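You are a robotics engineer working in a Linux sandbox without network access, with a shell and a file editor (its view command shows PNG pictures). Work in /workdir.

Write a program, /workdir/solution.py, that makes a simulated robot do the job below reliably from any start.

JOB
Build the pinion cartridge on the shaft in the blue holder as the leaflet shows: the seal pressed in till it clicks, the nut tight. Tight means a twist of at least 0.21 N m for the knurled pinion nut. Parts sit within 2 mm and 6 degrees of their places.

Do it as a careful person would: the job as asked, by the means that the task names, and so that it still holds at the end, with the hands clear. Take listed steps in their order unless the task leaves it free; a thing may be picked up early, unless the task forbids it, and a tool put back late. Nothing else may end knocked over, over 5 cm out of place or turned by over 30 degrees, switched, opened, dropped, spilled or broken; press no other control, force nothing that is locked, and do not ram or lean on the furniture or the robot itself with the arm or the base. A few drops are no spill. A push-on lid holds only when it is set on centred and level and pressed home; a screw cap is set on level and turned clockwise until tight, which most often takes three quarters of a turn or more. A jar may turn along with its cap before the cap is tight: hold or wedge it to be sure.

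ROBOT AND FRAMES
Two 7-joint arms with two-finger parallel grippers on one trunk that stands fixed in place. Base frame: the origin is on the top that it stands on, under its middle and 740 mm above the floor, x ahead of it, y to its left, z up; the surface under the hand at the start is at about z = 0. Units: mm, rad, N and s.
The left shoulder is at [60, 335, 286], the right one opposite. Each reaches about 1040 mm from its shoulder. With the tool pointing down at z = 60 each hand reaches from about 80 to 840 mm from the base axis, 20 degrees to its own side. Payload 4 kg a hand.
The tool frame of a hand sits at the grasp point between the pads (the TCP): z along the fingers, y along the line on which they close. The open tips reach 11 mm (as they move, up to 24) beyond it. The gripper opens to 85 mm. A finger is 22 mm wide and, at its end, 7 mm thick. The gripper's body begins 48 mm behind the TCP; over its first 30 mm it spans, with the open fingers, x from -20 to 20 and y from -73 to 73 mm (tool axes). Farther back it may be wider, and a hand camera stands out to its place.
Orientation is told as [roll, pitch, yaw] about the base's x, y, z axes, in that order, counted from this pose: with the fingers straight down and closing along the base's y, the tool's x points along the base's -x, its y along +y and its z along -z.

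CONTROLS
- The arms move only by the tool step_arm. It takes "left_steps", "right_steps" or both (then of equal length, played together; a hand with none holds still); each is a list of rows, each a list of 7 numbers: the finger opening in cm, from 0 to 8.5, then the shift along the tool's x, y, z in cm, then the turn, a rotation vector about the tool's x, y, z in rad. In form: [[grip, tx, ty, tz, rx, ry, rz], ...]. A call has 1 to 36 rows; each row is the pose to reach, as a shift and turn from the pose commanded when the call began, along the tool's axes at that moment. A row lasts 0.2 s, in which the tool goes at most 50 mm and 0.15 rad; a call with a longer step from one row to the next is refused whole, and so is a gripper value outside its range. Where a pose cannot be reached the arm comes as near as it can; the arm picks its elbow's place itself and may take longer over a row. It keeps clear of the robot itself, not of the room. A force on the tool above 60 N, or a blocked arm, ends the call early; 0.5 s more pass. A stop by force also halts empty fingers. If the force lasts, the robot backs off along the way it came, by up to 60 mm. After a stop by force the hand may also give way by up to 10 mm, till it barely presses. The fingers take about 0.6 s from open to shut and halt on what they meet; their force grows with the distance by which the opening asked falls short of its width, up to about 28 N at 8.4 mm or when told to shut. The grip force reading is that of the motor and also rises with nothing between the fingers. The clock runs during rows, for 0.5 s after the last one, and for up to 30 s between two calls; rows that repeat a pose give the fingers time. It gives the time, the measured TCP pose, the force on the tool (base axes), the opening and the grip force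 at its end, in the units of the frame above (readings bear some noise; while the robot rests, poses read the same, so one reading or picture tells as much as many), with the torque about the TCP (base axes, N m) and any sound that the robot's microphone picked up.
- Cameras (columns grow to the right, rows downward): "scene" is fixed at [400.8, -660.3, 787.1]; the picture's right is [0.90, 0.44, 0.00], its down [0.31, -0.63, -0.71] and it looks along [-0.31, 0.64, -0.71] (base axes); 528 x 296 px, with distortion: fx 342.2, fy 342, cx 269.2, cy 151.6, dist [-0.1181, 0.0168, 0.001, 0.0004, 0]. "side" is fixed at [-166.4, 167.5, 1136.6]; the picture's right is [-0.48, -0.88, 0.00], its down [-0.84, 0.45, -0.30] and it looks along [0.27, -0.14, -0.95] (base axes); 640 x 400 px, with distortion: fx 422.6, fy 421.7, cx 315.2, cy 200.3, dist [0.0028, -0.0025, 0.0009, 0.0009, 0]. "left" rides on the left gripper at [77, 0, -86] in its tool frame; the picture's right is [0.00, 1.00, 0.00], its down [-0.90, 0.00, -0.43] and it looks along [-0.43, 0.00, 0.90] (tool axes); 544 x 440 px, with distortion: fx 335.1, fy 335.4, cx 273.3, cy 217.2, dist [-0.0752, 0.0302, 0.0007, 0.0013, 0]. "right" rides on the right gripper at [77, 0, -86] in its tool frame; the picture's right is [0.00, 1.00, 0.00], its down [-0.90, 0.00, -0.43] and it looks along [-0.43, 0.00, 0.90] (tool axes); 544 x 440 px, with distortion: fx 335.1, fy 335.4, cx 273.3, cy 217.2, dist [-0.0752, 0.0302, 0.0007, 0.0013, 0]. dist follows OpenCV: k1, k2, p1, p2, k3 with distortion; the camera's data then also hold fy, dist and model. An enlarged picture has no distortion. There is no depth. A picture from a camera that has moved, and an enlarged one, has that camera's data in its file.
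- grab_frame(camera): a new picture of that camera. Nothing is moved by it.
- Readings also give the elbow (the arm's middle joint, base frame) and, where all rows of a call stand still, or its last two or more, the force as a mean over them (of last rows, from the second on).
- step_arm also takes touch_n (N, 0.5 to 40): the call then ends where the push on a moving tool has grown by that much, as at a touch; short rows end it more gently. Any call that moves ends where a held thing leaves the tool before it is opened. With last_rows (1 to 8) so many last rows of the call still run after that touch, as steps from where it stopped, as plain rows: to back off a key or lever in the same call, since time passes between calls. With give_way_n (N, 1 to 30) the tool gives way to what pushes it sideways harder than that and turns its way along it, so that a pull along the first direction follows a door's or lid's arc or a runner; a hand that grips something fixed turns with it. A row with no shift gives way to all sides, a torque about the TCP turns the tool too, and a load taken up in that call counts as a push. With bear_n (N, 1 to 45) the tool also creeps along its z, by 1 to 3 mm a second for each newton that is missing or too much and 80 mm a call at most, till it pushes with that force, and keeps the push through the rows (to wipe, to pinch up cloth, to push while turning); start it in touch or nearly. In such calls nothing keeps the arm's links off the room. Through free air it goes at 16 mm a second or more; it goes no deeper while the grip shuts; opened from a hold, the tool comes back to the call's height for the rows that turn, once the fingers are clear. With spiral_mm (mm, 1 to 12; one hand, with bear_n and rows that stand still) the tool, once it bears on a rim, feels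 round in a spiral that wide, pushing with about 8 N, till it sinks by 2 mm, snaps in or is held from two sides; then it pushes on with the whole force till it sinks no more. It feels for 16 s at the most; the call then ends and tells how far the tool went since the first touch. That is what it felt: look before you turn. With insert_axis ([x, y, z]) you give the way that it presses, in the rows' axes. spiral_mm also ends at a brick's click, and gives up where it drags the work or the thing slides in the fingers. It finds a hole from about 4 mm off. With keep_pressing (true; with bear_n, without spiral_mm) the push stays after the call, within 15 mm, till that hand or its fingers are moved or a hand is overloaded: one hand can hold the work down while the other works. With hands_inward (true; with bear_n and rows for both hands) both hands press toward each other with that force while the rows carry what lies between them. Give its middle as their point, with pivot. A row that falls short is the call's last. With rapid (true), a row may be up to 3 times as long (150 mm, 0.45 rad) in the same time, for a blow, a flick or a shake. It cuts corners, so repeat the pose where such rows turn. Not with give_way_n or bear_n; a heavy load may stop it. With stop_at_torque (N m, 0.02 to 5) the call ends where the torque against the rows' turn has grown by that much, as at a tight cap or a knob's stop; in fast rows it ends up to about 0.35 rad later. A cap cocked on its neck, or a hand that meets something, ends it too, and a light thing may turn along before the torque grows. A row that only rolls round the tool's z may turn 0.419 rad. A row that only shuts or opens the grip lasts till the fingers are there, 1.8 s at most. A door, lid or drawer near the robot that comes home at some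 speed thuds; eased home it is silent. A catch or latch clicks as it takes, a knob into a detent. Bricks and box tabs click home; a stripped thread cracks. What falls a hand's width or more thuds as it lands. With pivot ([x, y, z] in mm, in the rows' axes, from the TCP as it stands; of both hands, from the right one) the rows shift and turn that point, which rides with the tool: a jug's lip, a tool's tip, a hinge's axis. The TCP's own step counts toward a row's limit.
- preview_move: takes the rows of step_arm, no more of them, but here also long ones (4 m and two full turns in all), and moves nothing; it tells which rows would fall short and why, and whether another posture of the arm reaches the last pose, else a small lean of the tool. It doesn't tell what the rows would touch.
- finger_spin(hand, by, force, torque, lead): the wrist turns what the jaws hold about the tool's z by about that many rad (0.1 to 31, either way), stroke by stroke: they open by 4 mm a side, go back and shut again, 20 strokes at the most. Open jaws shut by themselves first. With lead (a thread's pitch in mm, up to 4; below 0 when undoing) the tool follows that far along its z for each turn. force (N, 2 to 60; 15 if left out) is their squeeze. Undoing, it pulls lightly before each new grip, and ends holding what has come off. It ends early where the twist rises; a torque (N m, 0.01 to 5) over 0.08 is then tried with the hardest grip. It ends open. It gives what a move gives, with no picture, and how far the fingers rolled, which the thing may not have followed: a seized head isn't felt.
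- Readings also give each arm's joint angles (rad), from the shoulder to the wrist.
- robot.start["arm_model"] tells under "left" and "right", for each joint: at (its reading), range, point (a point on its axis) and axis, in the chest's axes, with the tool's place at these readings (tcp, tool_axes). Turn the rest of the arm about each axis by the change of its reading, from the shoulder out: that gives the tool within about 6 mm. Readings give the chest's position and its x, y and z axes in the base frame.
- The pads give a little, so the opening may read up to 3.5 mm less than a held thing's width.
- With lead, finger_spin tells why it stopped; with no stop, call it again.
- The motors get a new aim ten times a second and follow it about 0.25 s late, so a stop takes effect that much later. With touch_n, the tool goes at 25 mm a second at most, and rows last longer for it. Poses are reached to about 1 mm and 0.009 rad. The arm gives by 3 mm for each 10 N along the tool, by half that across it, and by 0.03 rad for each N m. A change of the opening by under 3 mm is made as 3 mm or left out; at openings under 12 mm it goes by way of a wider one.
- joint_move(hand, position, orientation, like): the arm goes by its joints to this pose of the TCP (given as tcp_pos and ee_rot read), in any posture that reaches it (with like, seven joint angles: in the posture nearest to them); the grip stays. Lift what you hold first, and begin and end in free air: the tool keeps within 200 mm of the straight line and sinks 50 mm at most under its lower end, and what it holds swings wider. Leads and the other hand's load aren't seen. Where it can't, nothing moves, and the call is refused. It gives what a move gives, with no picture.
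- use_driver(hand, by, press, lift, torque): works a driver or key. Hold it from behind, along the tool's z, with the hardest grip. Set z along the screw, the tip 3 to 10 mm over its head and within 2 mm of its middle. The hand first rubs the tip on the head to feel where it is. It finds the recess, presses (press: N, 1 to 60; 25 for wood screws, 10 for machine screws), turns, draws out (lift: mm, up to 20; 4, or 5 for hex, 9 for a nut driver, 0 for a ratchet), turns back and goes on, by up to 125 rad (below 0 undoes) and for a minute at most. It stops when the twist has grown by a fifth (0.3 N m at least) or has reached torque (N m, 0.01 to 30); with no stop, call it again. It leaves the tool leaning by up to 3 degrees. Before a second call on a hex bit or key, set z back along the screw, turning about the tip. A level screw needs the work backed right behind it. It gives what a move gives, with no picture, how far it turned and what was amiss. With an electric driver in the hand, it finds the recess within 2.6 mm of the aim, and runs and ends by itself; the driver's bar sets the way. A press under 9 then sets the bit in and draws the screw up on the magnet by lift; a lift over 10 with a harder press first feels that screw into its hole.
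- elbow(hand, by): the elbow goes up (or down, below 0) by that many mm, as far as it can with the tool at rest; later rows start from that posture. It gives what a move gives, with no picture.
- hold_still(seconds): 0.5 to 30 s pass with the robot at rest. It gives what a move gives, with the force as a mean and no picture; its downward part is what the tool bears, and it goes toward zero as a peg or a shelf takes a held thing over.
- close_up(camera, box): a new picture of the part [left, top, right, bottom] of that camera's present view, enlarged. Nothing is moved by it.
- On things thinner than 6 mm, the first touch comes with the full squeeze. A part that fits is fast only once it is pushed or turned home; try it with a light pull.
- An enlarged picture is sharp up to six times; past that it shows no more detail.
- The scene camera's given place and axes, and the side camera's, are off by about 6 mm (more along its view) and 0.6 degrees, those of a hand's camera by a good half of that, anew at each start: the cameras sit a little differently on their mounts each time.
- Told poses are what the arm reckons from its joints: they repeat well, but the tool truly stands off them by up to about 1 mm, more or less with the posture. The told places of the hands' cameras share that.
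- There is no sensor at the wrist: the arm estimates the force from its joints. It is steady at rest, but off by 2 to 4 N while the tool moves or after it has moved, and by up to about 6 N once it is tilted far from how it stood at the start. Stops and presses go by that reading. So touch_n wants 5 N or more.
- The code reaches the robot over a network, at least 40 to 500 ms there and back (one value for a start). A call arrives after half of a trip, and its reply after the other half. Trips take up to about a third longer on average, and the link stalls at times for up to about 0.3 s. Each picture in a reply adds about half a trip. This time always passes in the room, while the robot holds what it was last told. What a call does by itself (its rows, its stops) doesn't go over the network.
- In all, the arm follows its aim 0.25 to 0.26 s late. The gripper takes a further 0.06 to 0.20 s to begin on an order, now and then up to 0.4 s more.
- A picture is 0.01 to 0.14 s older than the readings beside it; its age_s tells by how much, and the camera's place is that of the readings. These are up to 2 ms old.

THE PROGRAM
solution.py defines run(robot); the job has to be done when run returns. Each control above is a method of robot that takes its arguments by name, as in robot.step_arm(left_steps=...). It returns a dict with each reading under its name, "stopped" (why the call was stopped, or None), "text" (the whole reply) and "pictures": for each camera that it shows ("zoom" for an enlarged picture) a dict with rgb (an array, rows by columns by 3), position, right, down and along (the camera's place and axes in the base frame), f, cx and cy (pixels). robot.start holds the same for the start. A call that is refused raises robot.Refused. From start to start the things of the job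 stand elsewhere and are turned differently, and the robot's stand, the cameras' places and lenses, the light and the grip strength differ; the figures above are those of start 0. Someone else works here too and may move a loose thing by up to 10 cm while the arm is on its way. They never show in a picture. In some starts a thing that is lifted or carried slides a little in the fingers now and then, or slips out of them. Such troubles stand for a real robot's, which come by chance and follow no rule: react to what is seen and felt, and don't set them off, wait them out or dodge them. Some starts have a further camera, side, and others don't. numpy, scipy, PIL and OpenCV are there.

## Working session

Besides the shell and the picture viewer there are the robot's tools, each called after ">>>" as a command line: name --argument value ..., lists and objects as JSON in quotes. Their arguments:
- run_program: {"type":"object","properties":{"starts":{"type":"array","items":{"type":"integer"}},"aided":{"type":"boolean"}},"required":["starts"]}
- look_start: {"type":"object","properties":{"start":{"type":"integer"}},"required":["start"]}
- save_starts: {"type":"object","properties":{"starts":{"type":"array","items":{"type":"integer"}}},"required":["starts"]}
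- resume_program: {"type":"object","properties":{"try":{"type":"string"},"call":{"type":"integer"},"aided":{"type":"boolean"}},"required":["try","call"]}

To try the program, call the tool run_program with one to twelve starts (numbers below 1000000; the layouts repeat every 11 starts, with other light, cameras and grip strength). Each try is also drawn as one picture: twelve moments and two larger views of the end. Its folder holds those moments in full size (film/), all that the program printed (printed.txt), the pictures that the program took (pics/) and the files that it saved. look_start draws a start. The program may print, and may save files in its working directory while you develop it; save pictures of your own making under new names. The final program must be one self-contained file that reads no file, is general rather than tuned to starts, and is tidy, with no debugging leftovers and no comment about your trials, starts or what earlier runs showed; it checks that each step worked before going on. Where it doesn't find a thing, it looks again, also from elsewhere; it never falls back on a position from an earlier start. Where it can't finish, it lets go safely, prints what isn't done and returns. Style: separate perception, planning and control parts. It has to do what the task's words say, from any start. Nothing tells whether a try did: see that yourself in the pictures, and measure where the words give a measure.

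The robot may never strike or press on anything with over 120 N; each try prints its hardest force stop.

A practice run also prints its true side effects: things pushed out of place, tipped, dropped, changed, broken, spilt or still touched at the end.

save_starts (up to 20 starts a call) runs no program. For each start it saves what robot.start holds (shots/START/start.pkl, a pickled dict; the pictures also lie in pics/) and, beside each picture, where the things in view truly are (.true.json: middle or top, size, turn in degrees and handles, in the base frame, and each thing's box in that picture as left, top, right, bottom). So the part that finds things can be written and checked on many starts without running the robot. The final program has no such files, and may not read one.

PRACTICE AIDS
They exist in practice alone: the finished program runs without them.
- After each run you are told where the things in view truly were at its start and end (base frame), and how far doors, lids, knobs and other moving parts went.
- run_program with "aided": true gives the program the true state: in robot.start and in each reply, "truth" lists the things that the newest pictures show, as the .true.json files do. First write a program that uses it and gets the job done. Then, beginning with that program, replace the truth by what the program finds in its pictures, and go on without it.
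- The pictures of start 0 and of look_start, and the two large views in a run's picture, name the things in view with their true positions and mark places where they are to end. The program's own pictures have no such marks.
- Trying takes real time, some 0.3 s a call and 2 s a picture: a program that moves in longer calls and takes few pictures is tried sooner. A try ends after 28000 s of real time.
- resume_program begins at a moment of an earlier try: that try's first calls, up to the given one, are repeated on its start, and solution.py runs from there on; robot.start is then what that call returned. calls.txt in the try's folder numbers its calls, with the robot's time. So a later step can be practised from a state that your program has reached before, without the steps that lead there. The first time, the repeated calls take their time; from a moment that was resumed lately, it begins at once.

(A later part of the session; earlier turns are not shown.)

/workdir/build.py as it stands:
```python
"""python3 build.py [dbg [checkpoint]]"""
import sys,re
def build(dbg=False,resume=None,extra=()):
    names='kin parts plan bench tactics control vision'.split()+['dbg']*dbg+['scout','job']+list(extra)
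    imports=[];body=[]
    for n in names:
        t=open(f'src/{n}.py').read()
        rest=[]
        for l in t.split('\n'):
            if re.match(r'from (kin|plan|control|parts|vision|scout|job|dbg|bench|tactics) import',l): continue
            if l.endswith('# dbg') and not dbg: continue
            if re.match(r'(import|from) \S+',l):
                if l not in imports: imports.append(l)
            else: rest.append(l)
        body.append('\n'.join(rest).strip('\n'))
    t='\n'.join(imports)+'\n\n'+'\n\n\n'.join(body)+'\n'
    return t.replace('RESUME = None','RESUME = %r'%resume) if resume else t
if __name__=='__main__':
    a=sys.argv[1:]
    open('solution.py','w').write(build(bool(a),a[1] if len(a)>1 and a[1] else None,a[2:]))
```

View /workdir/m.png

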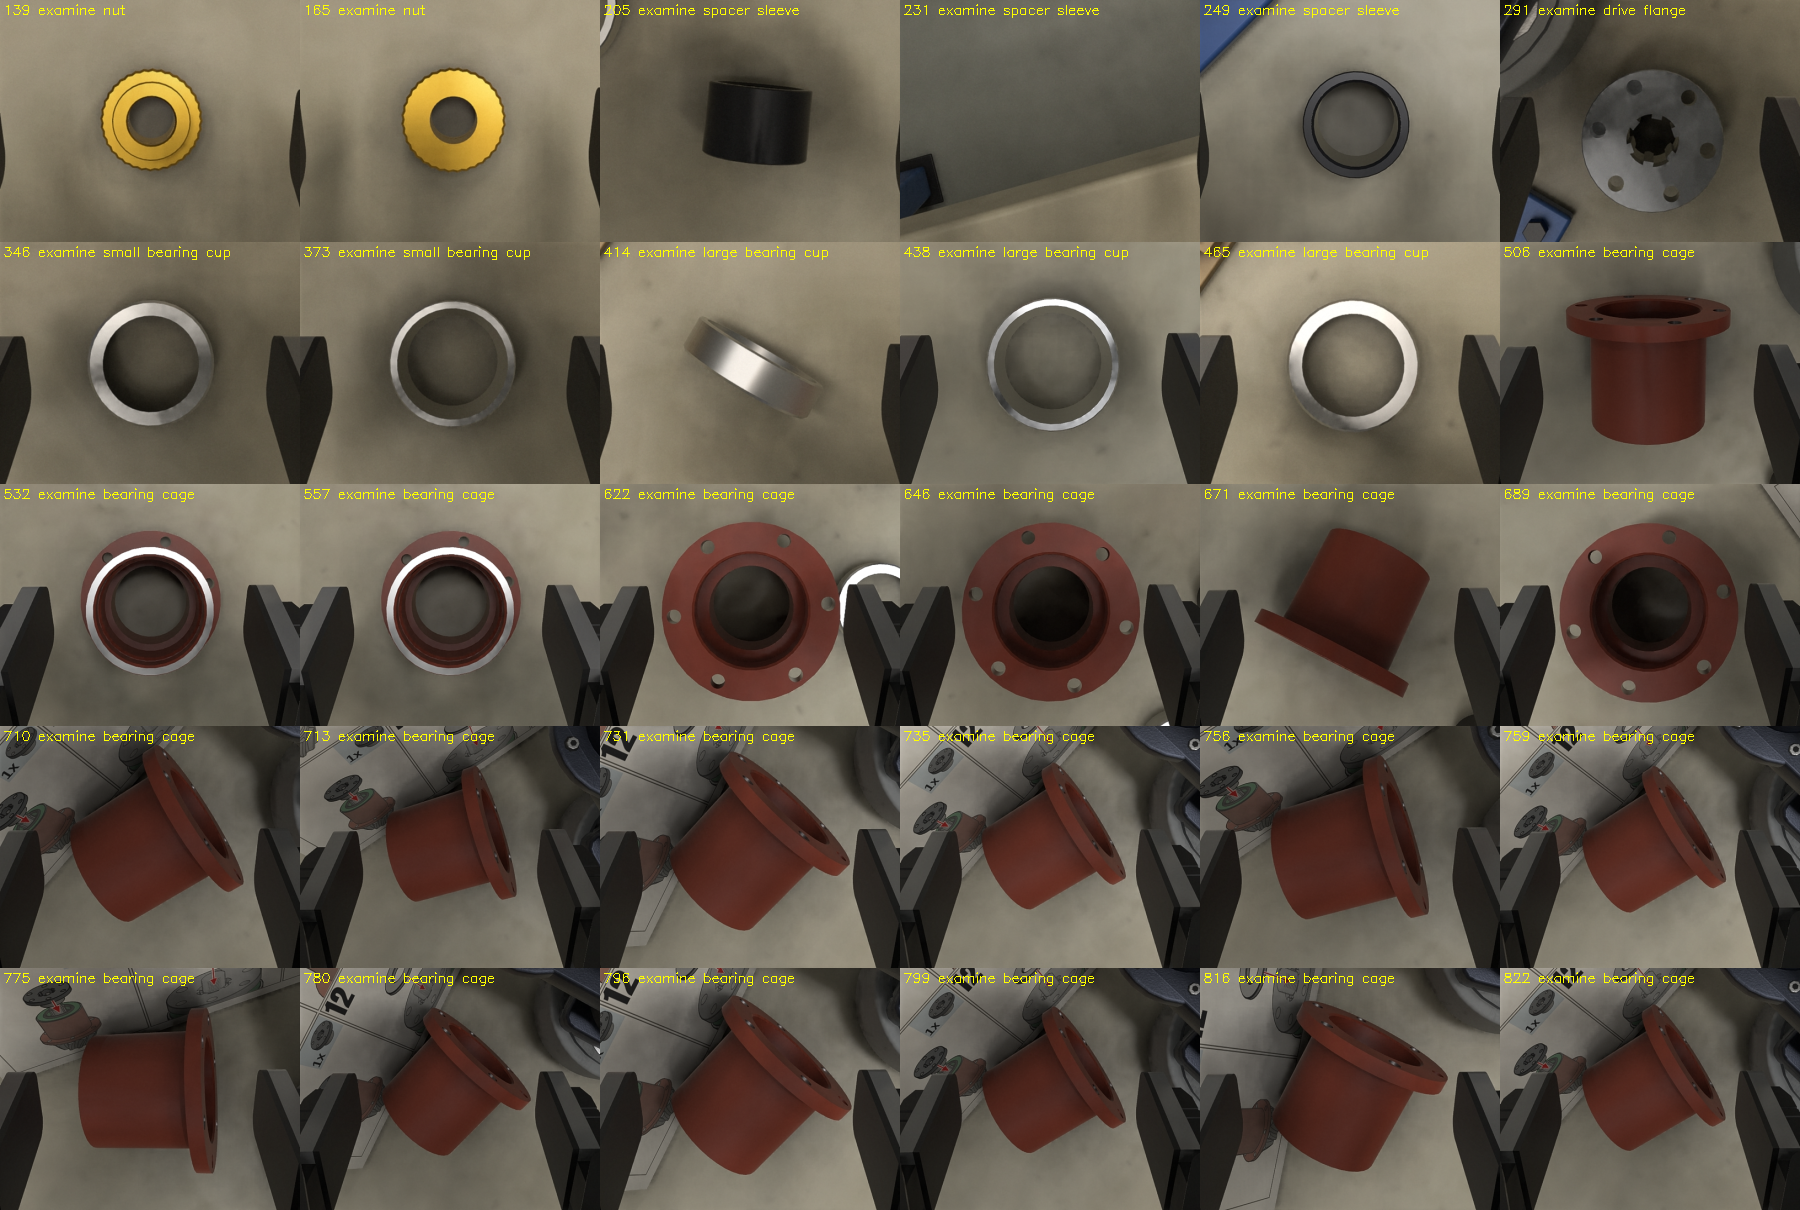

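```bash
cd /workdir && cp -r src old/src_045 && python3 build.py dbg && python3 -c "import solution" && grep -n "RESUME =" solution.py
```

```text
1319:RESUME = None
```

>>> run_program --starts '[144,145,146,147,148,149,150,151,152,153,154,155]' --aided true

```text
start 144: the program ran to its end; ended at 1080 s after 531 calls; force stops 0; side effects: none; picture: runs/046_start144/film.png
truly, at the start (base frame, mm): brass depth shim middle [33.0, -110.0, 16.0], turned -75.0 degrees; large bearing cone middle [146.0, -348.0, 8.0], turned -88.0 degrees; large bearing cup middle [232.0, -185.0, 7.0], turned -84.0 degrees; black spacer sleeve middle [232.0, -91.0, 11.0], turned -122.0 degrees; red bearing cage middle [251.0, -283.0, 30.0], turned -67.0 degrees; small bearing cup middle [211.0, -522.0, 6.0], turned -83.0 degrees; small bearing cone middle [124.0, -670.0, 8.0], turned -90.0 degrees; black oil slinger middle [49.0, -170.0, 16.0], turned -75.0 degrees; splined drive flange middle [266.0, -608.0, 13.0], turned -117.0 degrees; pinion washer middle [64.0, -226.0, 17.0], turned -75.0 degrees; green oil seal middle [57.0, -519.0, 6.0], turned -118.0 degrees; knurled pinion nut middle [4.0, -652.0, 8.0], turned -91.0 degrees; pinion leaflet middle [506.0, -463.0, 133.0], turned -83.0 degrees; pinion shaft middle [180.0, -430.0, 70.0], turned -90.0 degrees
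truly, at the end (base frame, mm): brass depth shim middle [180.0, -430.0, 39.0], turned -21.0 degrees; large bearing cone middle [180.0, -430.0, 47.0], turned -26.0 degrees; large bearing cup middle [180.0, -430.0, 49.0], turned -85.0 degrees; black spacer sleeve middle [180.0, -430.0, 66.0], turned -85.0 degrees; red bearing cage middle [180.0, -430.0, 74.0], turned -41.0 degrees; small bearing cup middle [180.0, -430.0, 83.0], turned -64.0 degrees; small bearing cone middle [180.0, -430.0, 85.0], turned -131.0 degrees; black oil slinger middle [180.0, -430.0, 93.0], turned -24.0 degrees; splined drive flange middle [180.0, -430.0, 106.0], turned 138.0 degrees; pinion washer middle [180.0, -430.0, 120.0], turned -59.0 degrees; green oil seal middle [180.0, -430.0, 101.0], turned -112.0 degrees; knurled pinion nut middle [180.0, -430.0, 129.0], turned 75.0 degrees; pinion shaft middle [180.0, -430.0, 70.0], turned -98.0 degrees; pinion leaflet middle [506.0, -463.0, 133.0], turned -83.0 degrees; shim board middle [49.0, -170.0, 8.0], turned -75.0 degrees
The cartridge is built.

start 145: the program ran to its end; ended at 842 s after 465 calls; force stops 0; side effects: none; picture: runs/046_start145/film.png
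truly, at the start (base frame, mm): brass depth shim middle [223.0, -292.0, 16.0], turned 81.0 degrees; large bearing cone middle [250.0, -22.0, 8.0], turned 69.0 degrees; large bearing cup middle [138.0, -144.0, 7.0], turned 74.0 degrees; black spacer sleeve middle [52.0, -219.0, 11.0], turned 116.0 degrees; red bearing cage middle [-5.0, -131.0, 30.0], turned 99.0 degrees; small bearing cup middle [113.0, 74.0, 6.0], turned 93.0 degrees; small bearing cone middle [163.0, 234.0, 8.0], turned 112.0 degrees; black oil slinger middle [233.0, -230.0, 16.0], turned 81.0 degrees; splined drive flange middle [-16.0, 129.0, 13.0], turned 100.0 degrees; pinion washer middle [241.0, -173.0, 17.0], turned 81.0 degrees; green oil seal middle [222.0, 143.0, 6.0], turned 98.0 degrees; knurled pinion nut middle [315.0, 121.0, 8.0], turned 66.0 degrees; shim board middle [233.0, -230.0, 8.0], turned 81.0 degrees
truly, at the end (base frame, mm): brass depth shim middle [120.0, -20.0, 39.0], turned 31.0 degrees; large bearing cone middle [120.0, -20.0, 47.0], turned 39.0 degrees; large bearing cup middle [120.0, -20.0, 49.0], turned 63.0 degrees; black spacer sleeve middle [120.0, -20.0, 66.0], turned 100.0 degrees; red bearing cage middle [120.0, -20.0, 74.0], turned 80.0 degrees; small bearing cup middle [120.0, -20.0, 83.0], turned 42.0 degrees; small bearing cone middle [120.0, -20.0, 85.0], turned 144.0 degrees; black oil slinger middle [120.0, -20.0, 93.0], turned 45.0 degrees; splined drive flange middle [120.0, -20.0, 106.0], turned 77.0 degrees; pinion washer middle [120.0, -20.0, 120.0], turned 46.0 degrees; green oil seal middle [120.0, -20.0, 101.0], turned 97.0 degrees; knurled pinion nut middle [120.0, -20.0, 129.0], turned -159.0 degrees; pinion shaft middle [120.0, -20.0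, 70.0], turned 81.0 degrees; shim board middle [233.0, -230.0, 8.0], turned 81.0 degrees; pinion leaflet middle [-196.0, 39.0, 133.0], turned 83.0 degrees; bolt bin middle [450.0, 705.0, 420.0], turned 0.0 degrees
The cartridge is built.

start 146: the program ran to its end; ended at 933 s after 460 calls; force stops 0; side effects: none; picture: runs/046_start146/film.png
truly, at the start (base frame, mm): brass depth shim middle [315.0, -193.0, 16.0], turned 83.0 degrees; large bearing cone middle [323.0, 5.0, 8.0], turned 78.0 degrees; large bearing cup middle [90.0, -76.0, 7.0], turned 118.0 degrees; black spacer sleeve middle [147.0, -293.0, 11.0], turned 117.0 degrees; red bearing cage middle [101.0, -188.0, 30.0], turned 96.0 degrees; small bearing cup middle [202.0, 110.0, 6.0], turned 106.0 degrees; small bearing cone middle [124.0, 195.0, 8.0], turned 96.0 degrees; black oil slinger middle [323.0, -131.0, 16.0], turned 83.0 degrees; splined drive flange middle [9.0, 193.0, 13.0], turned 113.0 degrees; pinion washer middle [330.0, -74.0, 17.0], turned 83.0 degrees; green oil seal middle [285.0, 208.0, 6.0], turned 95.0 degrees; knurled pinion nut middle [283.0, 274.0, 8.0], turned 104.0 degrees; shim board middle [323.0, -131.0, 8.0], turned 83.0 degrees; pinion shaft middle [170.0, 30.0, 70.0], turned 90.0 degrees
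truly, at the end (base frame, mm): brass depth shim middle [170.0, 30.0, 39.0], turned 48.0 degrees; large bearing cone middle [170.0, 30.0, 47.0], turned 39.0 degrees; large bearing cup middle [170.0, 30.0, 49.0], turned 113.0 degrees; black spacer sleeve middle [170.0, 30.0, 66.0], turned 82.0 degrees; red bearing cage middle [170.0, 30.0, 74.0], turned 80.0 degrees; small bearing cup middle [170.0, 30.0, 83.0], turned 123.0 degrees; small bearing cone middle [170.0, 30.0, 85.0], turned 75.0 degrees; black oil slinger middle [170.0, 30.0, 93.0], turned 45.0 degrees; splined drive flange middle [170.0, 30.0, 106.0], turned 79.0 degrees; pinion washer middle [170.0, 30.0, 120.0], turned 111.0 degrees; green oil seal middle [170.0, 30.0, 101.0], turned 90.0 degrees; knurled pinion nut middle [170.0, 30.0, 129.0], turned -158.0 degrees; pinion shaft middle [170.0, 30.0, 70.0], turned 83.0 degrees; shim board middle [323.0, -131.0, 8.0], turned 83.0 degrees; pinion leaflet middle [-159.0, -25.0, 133.0], turned 89.0 degrees
The cartridge is built.

start 147: the program ran to its end; ended at 891 s after 492 calls; force stops 0; side effects: none; picture: runs/046_start147/film.png
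truly, at the start (base frame, mm): brass depth shim middle [57.0, -105.0, 16.0], turned -88.0 degrees; large bearing cone middle [140.0, -233.0, 8.0], turned -102.0 degrees; large bearing cup middle [246.0, -100.0, 7.0], turned -108.0 degrees; black spacer sleeve middle [271.0, 12.0, 11.0], turned -52.0 degrees; red bearing cage middle [241.0, -213.0, 30.0], turned -89.0 degrees; small bearing cup middle [246.0, -427.0, 6.0], turned -59.0 degrees; small bearing cone middle [140.0, -547.0, 8.0], turned -82.0 degrees; black oil slinger middle [59.0, -167.0, 16.0], turned -88.0 degrees; pinion washer middle [61.0, -225.0, 17.0], turned -88.0 degrees; green oil seal middle [62.0, -436.0, 6.0], turned -59.0 degrees; knurled pinion nut middle [11.0, -598.0, 8.0], turned -126.0 degrees; pinion leaflet middle [458.0, -408.0, 133.0], turned -77.0 degrees; pinion shaft middle [180.0, -330.0, 70.0], turned -90.0 degrees
truly, at the end (base frame, mm): large bearing cup middle [180.0, -330.0, 49.0], turned -91.0 degrees; black spacer sleeve middle [180.0, -329.0, 66.0], turned -67.0 degrees; red bearing cage middle [180.0, -330.0, 74.0], turned -99.0 degrees; black oil slinger middle [180.0, -329.0, 93.0], turned -53.0 degrees; splined drive flange middle [180.0, -330.0, 106.0], turned -161.0 degrees; pinion washer middle [179.0, -329.0, 120.0], turned -72.0 degrees; green oil seal middle [180.0, -330.0, 101.0], turned 9.0 degrees; knurled pinion nut middle [180.0, -330.0, 129.0], turned 107.0 degrees; pinion shaft middle [180.0, -330.0, 70.0], turned -97.0 degrees; shim board middle [59.0, -167.0, 8.0], turned -88.0 degrees; pinion leaflet middle [458.0, -408.0, 133.0], turned -77.0 degrees
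The cartridge is built.

start 148: the program ran to its end; ended at 861 s after 449 calls; force stops 0; side effects: none; picture: runs/046_start148/film.png
truly, at the start (base frame, mm): brass depth shim middle [246.0, -166.0, 16.0], turned 101.0 degrees; large bearing cone middle [261.0, 38.0, 8.0], turned 51.0 degrees; large bearing cup middle [21.0, -220.0, 7.0], turned 99.0 degrees; black spacer sleeve middle [185.0, -234.0, 11.0], turned 84.0 degrees; red bearing cage middle [-6.0, -107.0, 30.0], turned 86.0 degrees; small bearing cup middle [164.0, 153.0, 6.0], turned 103.0 degrees; small bearing cone middle [170.0, 279.0, 8.0], turned 115.0 degrees; black oil slinger middle [234.0, -106.0, 16.0], turned 101.0 degrees; splined drive flange middle [47.0, 208.0, 13.0], turned 121.0 degrees; pinion washer middle [224.0, -49.0, 17.0], turned 101.0 degrees; green oil seal middle [270.0, 138.0, 6.0], turned 110.0 degrees; knurled pinion nut middle [263.0, 318.0, 8.0], turned 83.0 degrees; pinion shaft middle [120.0, 30.0, 70.0], turned 90.0 degrees; shim board middle [234.0, -106.0, 8.0], turned 101.0 degrees
truly, at the end (base frame, mm): brass depth shim middle [120.0, 30.0, 39.0], turned 61.0 degrees; large bearing cone middle [120.0, 30.0, 47.0], turned 16.0 degrees; large bearing cup middle [120.0, 30.0, 49.0], turned 79.0 degrees; black spacer sleeve middle [120.0, 30.0, 66.0], turned 49.0 degrees; red bearing cage middle [120.0, 30.0, 74.0], turned 138.0 degrees; small bearing cup middle [120.0, 30.0, 83.0], turned 115.0 degrees; small bearing cone middle [120.0, 30.0, 85.0], turned 138.0 degrees; black oil slinger middle [120.0, 30.0, 93.0], turned 75.0 degrees; splined drive flange middle [120.0, 30.0, 106.0], turned 139.0 degrees; pinion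 washer middle [120.0, 30.0, 120.0], turned 88.0 degrees; green oil seal middle [120.0, 30.0, 101.0], turned 123.0 degrees; knurled pinion nut middle [120.0, 30.0, 129.0], turned -48.0 degrees; pinion shaft middle [120.0, 30.0, 70.0], turned 83.0 degrees; shim board middle [234.0, -106.0, 8.0], turned 101.0 degrees; pinion leaflet middle [-216.0, -23.0, 133.0], turned 92.0 degrees
The cartridge is built.

start 149: the program ran to its end; ended at 872 s after 438 calls; force stops 0; side effects: none; picture: runs/046_start149/film.png
truly, at the start (base frame, mm): brass depth shim middle [274.0, -258.0, 16.0], turned 82.0 degrees; large bearing cone middle [175.0, -83.0, 8.0], turned 83.0 degrees; large bearing cup middle [193.0, -181.0, 7.0], turned 99.0 degrees; black spacer sleeve middle [12.0, -257.0, 11.0], turned 80.0 degrees; red bearing cage middle [58.0, -151.0, 30.0], turned 73.0 degrees; small bearing cup middle [236.0, 33.0, 6.0], turned 104.0 degrees; small bearing cone middle [165.0, 270.0, 8.0], turned 104.0 degrees; black oil slinger middle [283.0, -196.0, 16.0], turned 82.0 degrees; splined drive flange middle [75.0, 185.0, 13.0], turned 90.0 degrees; pinion washer middle [291.0, -139.0, 17.0], turned 82.0 degrees; green oil seal middle [188.0, 194.0, 6.0], turned 86.0 degrees; knurled pinion nut middle [152.0, 333.0, 8.0], turned 86.0 degrees; shim board middle [283.0, -196.0, 8.0], turned 82.0 degrees
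truly, at the end (base frame, mm): brass depth shim middle [120.0, 30.0, 39.0], turned 51.0 degrees; large bearing cone middle [120.0, 30.0, 47.0], turned 70.0 degrees; large bearing cup middle [120.0, 30.0, 49.0], turned 70.0 degrees; black spacer sleeve middle [120.0, 29.0, 66.0], turned 16.0 degrees; red bearing cage middle [120.0, 30.0, 74.0], turned 81.0 degrees; small bearing cup middle [120.0, 30.0, 83.0], turned 74.0 degrees; small bearing cone middle [120.0, 30.0, 85.0], turned 122.0 degrees; black oil slinger middle [120.0, 30.0, 93.0], turned 33.0 degrees; splined drive flange middle [120.0, 30.0, 106.0], turned 80.0 degrees; pinion washer middle [120.0, 30.0, 120.0], turned 106.0 degrees; green oil seal middle [120.0, 30.0, 101.0], turned 90.0 degrees; knurled pinion nut middle [120.0, 30.0, 129.0], turned -63.0 degrees; pinion shaft middle [120.0, 30.0, 70.0], turned 84.0 degrees; pinion leaflet middle [-209.0, -33.0, 133.0], turned 96.0 degrees; shim board middle [283.0, -196.0, 8.0], turned 82.0 degrees
The cartridge is built.

start 150: the program ran to its end; ended at 1206 s after 505 calls; force stops 0; side effects: none; picture: runs/046_start150/film.png
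truly, at the start (base frame, mm): brass depth shim middle [341.0, -322.0, 16.0], turned 87.0 degrees; large bearing cone middle [269.0, -73.0, 8.0], turned 72.0 degrees; large bearing cup middle [169.0, -187.0, 7.0], turned 71.0 degrees; black spacer sleeve middle [198.0, -349.0, 11.0], turned 126.0 degrees; red bearing cage middle [56.0, -189.0, 30.0], turned 70.0 degrees; small bearing cup middle [154.0, 67.0, 6.0], turned 63.0 degrees; small bearing cone middle [75.0, 228.0, 8.0], turned 95.0 degrees; black oil slinger middle [345.0, -260.0, 16.0], turned 87.0 degrees; splined drive flange middle [40.0, 129.0, 13.0], turned 77.0 degrees; pinion washer middle [349.0, -202.0, 17.0], turned 87.0 degrees; green oil seal middle [273.0, 104.0, 6.0], turned 109.0 degrees; knurled pinion nut middle [198.0, 291.0, 8.0], turned 92.0 degrees; shim board middle [345.0, -260.0, 8.0], turned 87.0 degrees; pinion shaft middle [170.0, -20.0, 70.0], turned 90.0 degrees
truly, at the end (base frame, mm): brass depth shim middle [170.0, -20.0, 39.0], turned -178.0 degrees; large bearing cone middle [170.0, -20.0, 47.0], turned 80.0 degrees; large bearing cup middle [170.0, -20.0, 49.0], turned 111.0 degrees; black spacer sleeve middle [170.0, -20.0, 66.0], turned 96.0 degrees; red bearing cage middle [169.0, -20.0, 74.0], turned 80.0 degrees; small bearing cup middle [170.0, -20.0, 83.0], turned 82.0 degrees; small bearing cone middle [170.0, -20.0, 85.0], turned 16.0 degrees; black oil slinger middle [170.0, -20.0, 93.0], turned 115.0 degrees; splined drive flange middle [170.0, -20.0, 106.0], turned 79.0 degrees; pinion washer middle [170.0, -20.0, 120.0], turned 87.0 degrees; green oil seal middle [169.0, -20.0, 101.0], turned 84.0 degrees; knurled pinion nut middle [170.0, -20.0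, 129.0], turned -83.0 degrees; pinion shaft middle [170.0, -20.0, 70.0], turned 83.0 degrees; pinion leaflet middle [-174.0, -31.0, 133.0], turned 92.0 degrees; shim board middle [345.0, -260.0, 8.0], turned 87.0 degrees
Trying to fit the large bearing cone: the large bearing cone slipped out of the fingers.
Trying to fit the large bearing cone: the large bearing cone slipped out of the fingers.
Trying to fit the oil seal: it is no longer where it was.
Trying to fit the oil seal: the oil seal slipped out of the fingers.
The cartridge is built.

start 151: the program ran to its end; ended at 910 s after 450 calls; force stops 0; side effects: none; picture: runs/046_start151/film.png
truly, at the start (base frame, mm): brass depth shim middle [294.0, -203.0, 16.0], turned 86.0 degrees; large bearing cone middle [284.0, 15.0, 8.0], turned 93.0 degrees; large bearing cup middle [185.0, -135.0, 7.0], turned 78.0 degrees; black spacer sleeve middle [277.0, -264.0, 11.0], turned 100.0 degrees; red bearing cage middle [20.0, -148.0, 30.0], turned 107.0 degrees; small bearing cup middle [113.0, 160.0, 6.0], turned 115.0 degrees; small bearing cone middle [181.0, 285.0, 8.0], turned 121.0 degrees; black oil slinger middle [298.0, -142.0, 16.0], turned 86.0 degrees; splined drive flange middle [14.0, 99.0, 13.0], turned 56.0 degrees; pinion washer middle [302.0, -84.0, 17.0], turned 86.0 degrees; green oil seal middle [231.0, 89.0, 6.0], turned 88.0 degrees; knurled pinion nut middle [315.0, 205.0, 8.0], turned 98.0 degrees; pinion shaft middle [120.0, 30.0, 70.0], turned 90.0 degrees; shim board middle [298.0, -142.0, 8.0], turned 86.0 degrees
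truly, at the end (base frame, mm): brass depth shim middle [120.0, 30.0, 39.0], turned 48.0 degrees; large bearing cone middle [120.0, 30.0, 47.0], turned 58.0 degrees; large bearing cup middle [120.0, 30.0, 49.0], turned 53.0 degrees; black spacer sleeve middle [120.0, 30.0, 66.0], turned 35.0 degrees; red bearing cage middle [120.0, 30.0, 74.0], turned 79.0 degrees; small bearing cup middle [120.0, 30.0, 83.0], turned 142.0 degrees; small bearing cone middle [120.0, 30.0, 85.0], turned 148.0 degrees; black oil slinger middle [120.0, 30.0, 93.0], turned 47.0 degrees; splined drive flange middle [120.0, 30.0, 106.0], turned 18.0 degrees; pinion washer middle [120.0, 30.0, 120.0], turned 94.0 degrees; green oil seal middle [120.0, 30.0, 101.0], turned 77.0 degrees; knurled pinion nut middle [120.0, 30.0, 129.0], turned -49.0 degrees; pinion shaft middle [120.0, 30.0, 70.0], turned 82.0 degrees; shim board middle [298.0, -142.0, 8.0], turned 86.0 degrees; pinion leaflet middle [-204.0, 22.0, 133.0], turned 94.0 degrees
The cartridge is built.

start 152: the program ran to its end; ended at 1086 s after 552 calls; force stops 0; side effects: none; picture: runs/046_start152/film.png
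truly, at the start (base frame, mm): brass depth shim middle [266.0, -231.0, 16.0], turned 76.0 degrees; large bearing cone middle [169.0, -152.0, 8.0], turned 120.0 degrees; large bearing cup middle [31.0, -109.0, 7.0], turned 89.0 degrees; black spacer sleeve middle [170.0, -234.0, 11.0], turned 68.0 degrees; red bearing cage middle [26.0, -227.0, 30.0], turned 92.0 degrees; small bearing cup middle [235.0, 0.0, 6.0], turned 102.0 degrees; small bearing cone middle [55.0, 201.0, 8.0], turned 99.0 degrees; black oil slinger middle [281.0, -171.0, 16.0], turned 76.0 degrees; splined drive flange middle [13.0, 117.0, 13.0], turned 118.0 degrees; pinion washer middle [294.0, -114.0, 17.0], turned 76.0 degrees; green oil seal middle [254.0, 167.0, 6.0], turned 104.0 degrees; knurled pinion nut middle [175.0, 161.0, 8.0], turned 93.0 degrees; shim board middle [281.0, -171.0, 8.0], turned 76.0 degrees
truly, at the end (base frame, mm): brass depth shim middle [120.0, -20.0, 39.0], turned 37.0 degrees; large bearing cone middle [120.0, -20.0, 47.0], turned 102.0 degrees; large bearing cup middle [120.0, -20.0, 49.0], turned 79.0 degrees; black spacer sleeve middle [120.0, -20.0, 66.0], turned 29.0 degrees; red bearing cage middle [120.0, -20.0, 74.0], turned -39.0 degrees; small bearing cup middle [119.0, -20.0, 83.0], turned 72.0 degrees; small bearing cone middle [120.0, -20.0, 85.0], turned 149.0 degrees; black oil slinger middle [120.0, -20.0, 93.0], turned 28.0 degrees; splined drive flange middle [120.0, -20.0, 106.0], turned 79.0 degrees; pinion washer middle [120.0, -20.0, 120.0], turned 80.0 degrees; green oil seal middle [120.0, -20.0, 101.0], turned 117.0 degrees; knurled pinion nut middle [120.0, -20.0, 129.0], turned -69.0 degrees; pinion shaft middle [120.0, -20.0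, 70.0], turned 83.0 degrees; pinion leaflet middle [-179.0, -46.0, 133.0], turned 89.0 degrees; shim board middle [281.0, -171.0, 8.0], turned 76.0 degrees; lid middle [450.0, 665.0, 74.0], turned 0.0 degrees
Trying to fit the bearing cage: the bearing cage slipped out of the fingers.
Trying to fit the bearing cage: the bearing cage slipped out of the fingers.
Trying to fit the bearing cage: the bearing cage slipped out of the fingers.
Trying to fit the bearing cage: the bearing cage slipped out of the fingers.
The cartridge is built.

start 153: the program ran to its end; ended at 1097 s after 501 calls; force stops 0; side effects: none; picture: runs/046_start153/film.png
truly, at the start (base frame, mm): brass depth shim middle [319.0, -270.0, 16.0], turned 73.0 degrees; large bearing cone middle [190.0, -173.0, 8.0], turned 84.0 degrees; large bearing cup middle [225.0, -259.0, 7.0], turned 89.0 degrees; black spacer sleeve middle [316.0, -349.0, 11.0], turned 84.0 degrees; red bearing cage middle [43.0, -132.0, 30.0], turned 74.0 degrees; small bearing cup middle [171.0, 142.0, 6.0], turned 92.0 degrees; small bearing cone middle [85.0, 226.0, 8.0], turned 60.0 degrees; black oil slinger middle [336.0, -211.0, 16.0], turned 73.0 degrees; splined drive flange middle [21.0, 126.0, 13.0], turned 103.0 degrees; pinion washer middle [353.0, -155.0, 17.0], turned 73.0 degrees; green oil seal middle [341.0, 76.0, 6.0], turned 108.0 degrees; knurled pinion nut middle [271.0, 236.0, 8.0], turned 65.0 degrees; shim board middle [336.0, -211.0, 8.0], turned 73.0 degrees
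truly, at the end (base frame, mm): brass depth shim middle [170.0, -20.0, 39.0], turned 62.0 degrees; large bearing cone middle [170.0, -20.0, 47.0], turned 50.0 degrees; large bearing cup middle [170.0, -20.0, 49.0], turned 45.0 degrees; black spacer sleeve middle [170.0, -20.0, 66.0], turned 26.0 degrees; red bearing cage middle [170.0, -20.0, 74.0], turned 81.0 degrees; small bearing cup middle [170.0, -20.0, 83.0], turned 96.0 degrees; small bearing cone middle [170.0, -20.0, 85.0], turned 51.0 degrees; black oil slinger middle [170.0, -20.0, 93.0], turned 85.0 degrees; splined drive flange middle [170.0, -20.0, 106.0], turned 79.0 degrees; pinion washer middle [170.0, -20.0, 120.0], turned 98.0 degrees; green oil seal middle [170.0, -20.0, 101.0], turned 109.0 degrees; knurled pinion nut middle [170.0, -20.0, 129.0], turned -85.0 degrees; pinion shaft middle [170.0, -20.0, 70.0], turned 83.0 degrees; shim board middle [336.0, -211.0, 8.0], turned 73.0 degrees; pinion leaflet middle [-170.0, -41.0, 133.0], turned 86.0 degrees
Trying to fit the large bearing cone: the large bearing cone slipped out of the fingers.
Trying to fit the large bearing cone: it is no longer where it was.
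The cartridge is built.

start 154: the program ran to its end; ended at 967 s after 477 calls; force stops 0; side effects: none; picture: runs/046_start154/film.png
truly, at the start (base frame, mm): brass depth shim middle [57.0, 237.0, 16.0], turned -101.0 degrees; large bearing cone middle [201.0, 56.0, 8.0], turned -56.0 degrees; large bearing cup middle [142.0, 145.0, 7.0], turned -68.0 degrees; black spacer sleeve middle [163.0, 240.0, 11.0], turned -126.0 degrees; red bearing cage middle [319.0, 92.0, 30.0], turned -87.0 degrees; small bearing cup middle [164.0, -121.0, 6.0], turned -93.0 degrees; small bearing cone middle [151.0, -262.0, 8.0], turned -102.0 degrees; black oil slinger middle [45.0, 176.0, 16.0], turned -101.0 degrees; splined drive flange middle [255.0, -227.0, 13.0], turned -62.0 degrees; pinion washer middle [33.0, 119.0, 17.0], turned -101.0 degrees; green oil seal middle [90.0, -81.0, 6.0], turned -75.0 degrees; knurled pinion nut middle [158.0, -329.0, 8.0], turned -62.0 degrees; pinion leaflet middle [514.0, -67.0, 133.0], turned -84.0 degrees; pinion shaft middle [180.0, -30.0, 70.0], turned -90.0 degrees; white tray middle [305.0, 585.0, 13.0], turned -90.0 degrees; shim board middle [45.0, 176.0, 8.0], turned -101.0 degrees
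truly, at the end (base frame, mm): brass depth shim middle [180.0, -30.0, 39.0], turned -111.0 degrees; large bearing cone middle [180.0, -30.0, 47.0], turned -57.0 degrees; large bearing cup middle [180.0, -30.0, 49.0], turned -83.0 degrees; black spacer sleeve middle [180.0, -30.0, 66.0], turned 153.0 degrees; red bearing cage middle [180.0, -31.0, 74.0], turned -102.0 degrees; small bearing cup middle [180.0, -30.0, 83.0], turned -142.0 degrees; small bearing cone middle [180.0, -30.0, 85.0], turned -112.0 degrees; black oil slinger middle [180.0, -30.0, 93.0], turned -115.0 degrees; splined drive flange middle [180.0, -30.0, 106.0], turned -43.0 degrees; pinion washer middle [180.0, -30.0, 120.0], turned -109.0 degrees; green oil seal middle [180.0, -31.0, 101.0], turned -87.0 degrees; knurled pinion nut middle [180.0, -30.0, 129.0], turned 76.0 degrees; pinion shaft middle [180.0, -30.0, 70.0], turned -99.0 degrees; white tray middle [305.0, 585.0, 13.0], turned -90.0 degrees; shim board middle [45.0, 176.0, 8.0], turned -101.0 degrees; pinion leaflet middle [514.0, -67.0, 133.0], turned -84.0 degrees
Trying to fit the large bearing cup: it is no longer where it was.
The cartridge is built.

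start 155: the program ran to its end; ended at 1032 s after 573 calls; force stops 0; side effects: none; picture: runs/046_start155/film.png
truly, at the start (base frame, mm): brass depth shim middle [33.0, -110.0, 16.0], turned -75.0 degrees; large bearing cone middle [146.0, -348.0, 8.0], turned -88.0 degrees; large bearing cup middle [232.0, -185.0, 7.0], turned -84.0 degrees; black spacer sleeve middle [232.0, -91.0, 11.0], turned -122.0 degrees; red bearing cage middle [251.0, -283.0, 30.0], turned -67.0 degrees; small bearing cup middle [211.0, -522.0, 6.0], turned -83.0 degrees; small bearing cone middle [124.0, -670.0, 8.0], turned -90.0 degrees; black oil slinger middle [49.0, -170.0, 16.0], turned -75.0 degrees; splined drive flange middle [265.0, -608.0, 13.0], turned -117.0 degrees; pinion washer middle [64.0, -226.0, 17.0], turned -75.0 degrees; green oil seal middle [57.0, -519.0, 6.0], turned -118.0 degrees; knurled pinion nut middle [4.0, -652.0, 8.0], turned -91.0 degrees; pinion leaflet middle [506.0, -463.0, 133.0], turned -83.0 degrees; pinion shaft middle [180.0, -430.0, 70.0], turned -90.0 degrees
truly, at the end (base frame, mm): brass depth shim middle [180.0, -430.0, 39.0], turned -19.0 degrees; large bearing cone middle [180.0, -430.0, 47.0], turned -24.0 degrees; large bearing cup middle [179.0, -430.0, 49.0], turned -83.0 degrees; black spacer sleeve middle [179.0, -430.0, 66.0], turned -81.0 degrees; red bearing cage middle [180.0, -430.0, 74.0], turned -36.0 degrees; small bearing cup middle [180.0, -430.0, 83.0], turned -61.0 degrees; small bearing cone middle [180.0, -430.0, 85.0], turned -128.0 degrees; black oil slinger middle [180.0, -430.0, 93.0], turned -23.0 degrees; splined drive flange middle [180.0, -430.0, 106.0], turned 139.0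 degrees; pinion washer middle [179.0, -430.0, 120.0], turned -62.0 degrees; green oil seal middle [180.0, -430.0, 101.0], turned -109.0 degrees; knurled pinion nut middle [180.0, -430.0, 129.0], turned 126.0 degrees; pinion shaft middle [180.0, -430.0, 70.0], turned -97.0 degrees; pinion leaflet middle [506.0, -463.0, 133.0], turned -83.0 degrees; shim board middle [49.0, -170.0, 8.0], turned -75.0 degrees
Trying to fit the nut: the nut slipped out of the fingers.
The cartridge is built.
```

```bash
cd /workdir && for d in runs/046_start*; do echo "== $d"; grep -E "TROUBLE|nudge|RELAY|DRAG|examined|take failed|REFUSED" $d/log.txt | cut -c1-170; done
```

```text
== runs/046_start144
RELAY None
examined 0.0 None [145.97, -348.11, -0.2] 0.894
DRAG left 0.92 0.628 2.648 [154.71, -280.05, 0.0]
== runs/046_start145
== runs/046_start146
== runs/046_start147
== runs/046_start148
== runs/046_start149
== runs/046_start150
TROUBLE fit the large bearing cone the large bearing cone slipped out of the fingers
examined 0.0 None [273.1, -80.23, 0.28] 0.945
TROUBLE fit the large bearing cone the large bearing cone slipped out of the fingers
TROUBLE fit the oil seal it is no longer where it was
TROUBLE fit the oil seal the oil seal slipped out of the fingers
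== runs/046_start151
== runs/046_start152
TROUBLE fit the bearing cage the bearing cage slipped out of the fingers
examined 0.0 None [23.45, -224.94, 0.19] 0.95
TROUBLE fit the bearing cage the bearing cage slipped out of the fingers
examined 0.0 None [-40.14, -182.66, 0.33] 0.95
TROUBLE fit the bearing cage the bearing cage slipped out of the fingers
examined 0.0 None [-1.64, -215.84, 0.31] 0.946
TROUBLE fit the bearing cage the bearing cage slipped out of the fingers
examined 0.0 None [103.89, -129.49, 0.16] 0.967
== runs/046_start153
TROUBLE fit the large bearing cone the large bearing cone slipped out of the fingers
examined 0.0 None [183.3, -179.2, 1.11] 0.957
TROUBLE fit the large bearing cone it is no longer where it was
examined 0.0 None [106.24, -225.92, -0.02] 0.926
== runs/046_start154
TROUBLE fit the large bearing cup it is no longer where it was
== runs/046_start155
RELAY None
examined 0.0 None [146.56, -348.31, 0.44] 0.942
DRAG left 0.921 0.628 2.625 [155.14, -280.35, 0.0]
TROUBLE fit the nut the nut slipped out of the fingers
examined 112 None [55.76, -602.17, -2.57] 1.043
465 joint_move REFUSED it found no way there; nothing moved
examined 0.0 None [79.91, -614.77, -1.64] 0.971
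```

View /workdir/runs/046_start150/film.png

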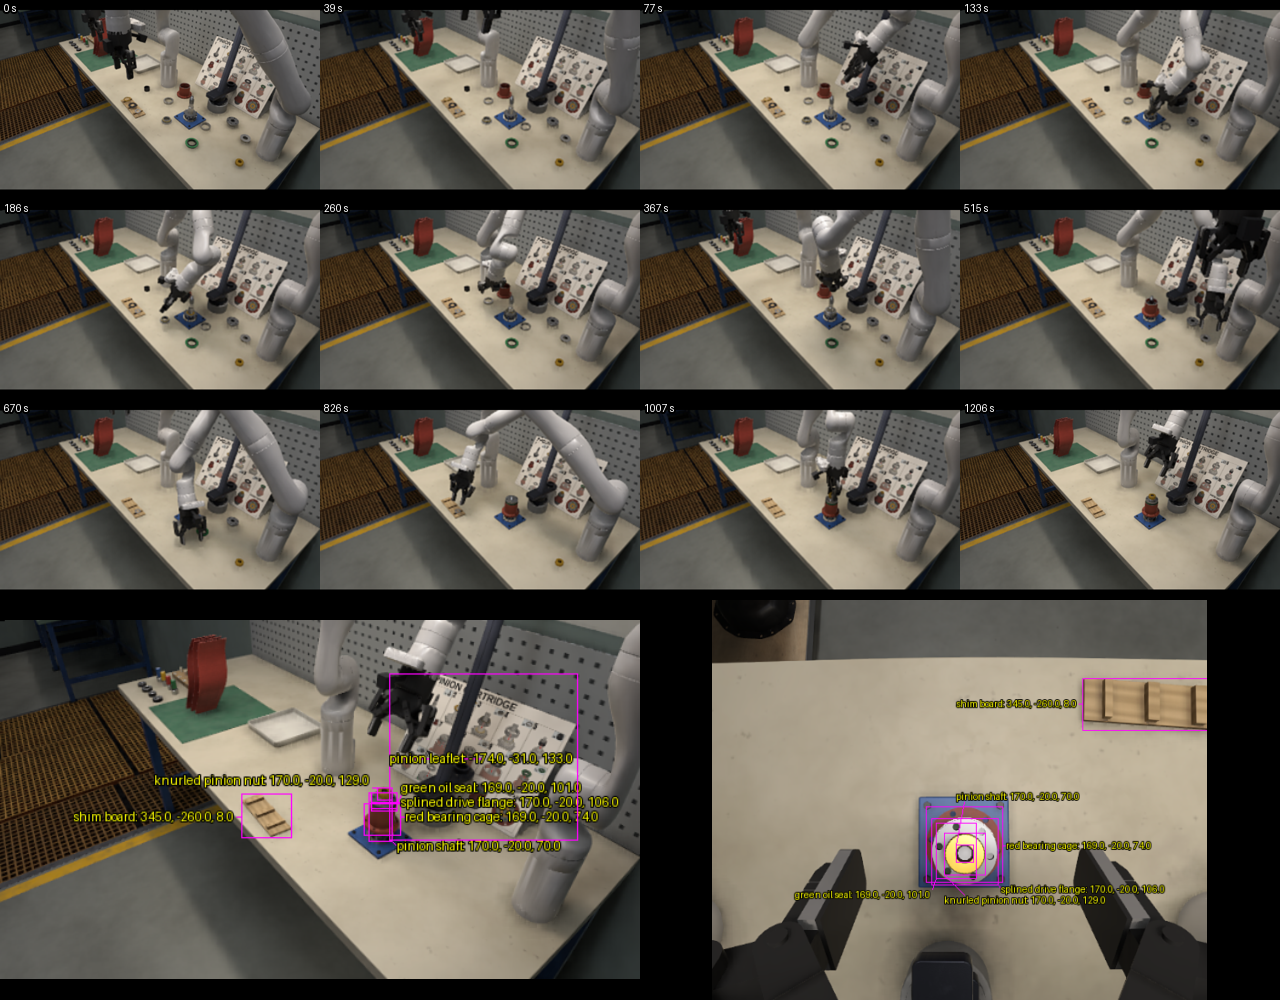

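```bash
cd /workdir && for d in runs/046_start*; do echo "== $d"; grep -E "finger_spin" $d/log.txt | tail -2 | sed -E 's/.*(w [0-9.]+ [0-9.]+)/\1/' | cut -c1-260; grep -E "^spun" $d/log.txt | tail -2;  grep -E "^pressed" $d/log.txt; done
```

```text
== runs/046_start144
w 48.4 0.1 fingers rolled: 0.035 | strokes: 2 | stopped: the twist at the wrist rose to the torque asked for
w 48.4 0.0 fingers rolled: 0.017 | strokes: 2 | stopped: the twist at the wrist rose to the torque asked for
spun 0.035 True 35.06 [75.0, [121.0, 137.0], -99.0]
spun 0.017 True 35.56 [75.0, [121.0, 137.0], -98.0]
pressed 24 104.474 snap
== runs/046_start145
w 47.3 0.0 fingers rolled: 4.974 | strokes: 4 | stopped: the twist at the wrist rose to the torque asked for
w 47.3 0.0 fingers rolled: 0.035 | strokes: 2 | stopped: the twist at the wrist rose to the torque asked for
spun 4.974 True 32.97 [-142.0, [121.0, 137.0], 82.0]
spun 0.035 True 33.47 [-159.0, [121.0, 137.0], 81.0]
pressed 24 103.774 snap
== runs/046_start146
w 48.0 0.0 fingers rolled: 5.184 | strokes: 6 | stopped: the twist at the wrist rose to the torque asked for
w 47.2 0.0 fingers rolled: 0.035 | strokes: 2 | stopped: the twist at the wrist rose to the torque asked for
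spun 5.184 True 33.18 [-152.0, [121.0, 137.0], 84.0]
spun 0.035 True 33.68 [-158.0, [121.0, 137.0], 83.0]
pressed 24 103.674 snap
== runs/046_start147
w 47.6 0.1 fingers rolled: 0.419 | strokes: 2 | stopped: the twist at the wrist rose to the torque asked for
w 47.2 0.1 fingers rolled: 0.035 | strokes: 2 | stopped: the twist at the wrist rose to the torque asked for
spun 0.419 True 32.756 [120.0, [121.0, 137.0], -96.0]
spun 0.035 True 33.256 [107.0, [121.0, 137.0], -97.0]
pressed 24 103.874 snap
== runs/046_start148
w 46.8 0.1 fingers rolled: 4.695 | strokes: 4 | stopped: the twist at the wrist rose to the torque asked for
w 48.0 0.1 fingers rolled: 0.017 | strokes: 2 | stopped: the twist at the wrist rose to the torque asked for
spun 4.695 True 32.691 [-32.0, [121.0, 137.0], 83.0]
spun 0.017 True 33.191 [-48.0, [121.0, 137.0], 83.0]
pressed 24 104.174 snap
== runs/046_start149
w 47.2 0.2 fingers rolled: 0.035 | strokes: 2 | stopped: the twist at the wrist rose to the torque asked for
w 48.4 0.2 fingers rolled: 0.035 | strokes: 2 | stopped: the twist at the wrist rose to the torque asked for
spun 0.035 True 32.755 [-57.0, [121.0, 137.0], 85.0]
spun 0.035 True 33.255 [-63.0, [121.0, 137.0], 84.0]
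pressed 24 103.874 snap
== runs/046_start150
w 47.3 0.1 fingers rolled: 5.358 | strokes: 6 | stopped: the twist at the wrist rose to the torque asked for
w 47.6 0.1 fingers rolled: 0.035 | strokes: 2 | stopped: the twist at the wrist rose to the torque asked for
spun 5.358 True 33.354 [-84.0, [121.0, 137.0], 82.0]
spun 0.035 True 33.854 [-83.0, [121.0, 137.0], 83.0]
pressed 24 103.274 snap
== runs/046_start151
w 48.4 0.0 fingers rolled: 5.253 | strokes: 6 | stopped: the twist at the wrist rose to the torque asked for
w 47.3 0.0 fingers rolled: 0.035 | strokes: 2 | stopped: the twist at the wrist rose to the torque asked for
spun 5.253 True 33.249 [-48.0, [121.0, 137.0], 82.0]
spun 0.035 True 33.749 [-49.0, [121.0, 137.0], 82.0]
pressed 24 104.074 snap
== runs/046_start152
w 46.9 0.1 fingers rolled: 4.817 | strokes: 4 | stopped: the twist at the wrist rose to the torque asked for
w 47.2 0.0 fingers rolled: 0.017 | strokes: 2 | stopped: the twist at the wrist rose to the torque asked for
spun 4.817 True 32.813 [-55.0, [121.0, 137.0], 82.0]
spun 0.017 True 33.313 [-69.0, [121.0, 137.0], 83.0]
pressed 24 103.774 thudthudsnap
== runs/046_start153
w 46.7 0.0 fingers rolled: 4.904 | strokes: 4 | stopped: the twist at the wrist rose to the torque asked for
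w 48.1 0.1 fingers rolled: 0.035 | strokes: 2 | stopped: the twist at the wrist rose to the torque asked for
spun 4.904 True 32.9 [-70.0, [121.0, 137.0], 83.0]
spun 0.035 True 33.4 [-85.0, [121.0, 137.0], 83.0]
pressed 24 103.774 snap
== runs/046_start154
w 46.8 0.0 fingers rolled: 4.922 | strokes: 4 | stopped: the twist at the wrist rose to the torque asked for
w 47.2 0.1 fingers rolled: 0.035 | strokes: 2 | stopped: the twist at the wrist rose to the torque asked for
spun 4.922 True 32.918 [96.0, [121.0, 137.0], -98.0]
spun 0.035 True 33.418 [76.0, [121.0, 137.0], -99.0]
pressed 24 104.374 snap
== runs/046_start155
w 48.3 0.0 fingers rolled: 0.663 | strokes: 2 | stopped: the twist at the wrist rose to the torque asked for
w 47.9 0.2 fingers rolled: 0.017 | strokes: 2 | stopped: the twist at the wrist rose to the torque asked for
spun 0.663 True 32.919 [136.0, [121.0, 137.0], -97.0]
spun 0.017 True 33.419 [126.0, [121.0, 137.0], -97.0]
pressed 24 104.174 snap
```

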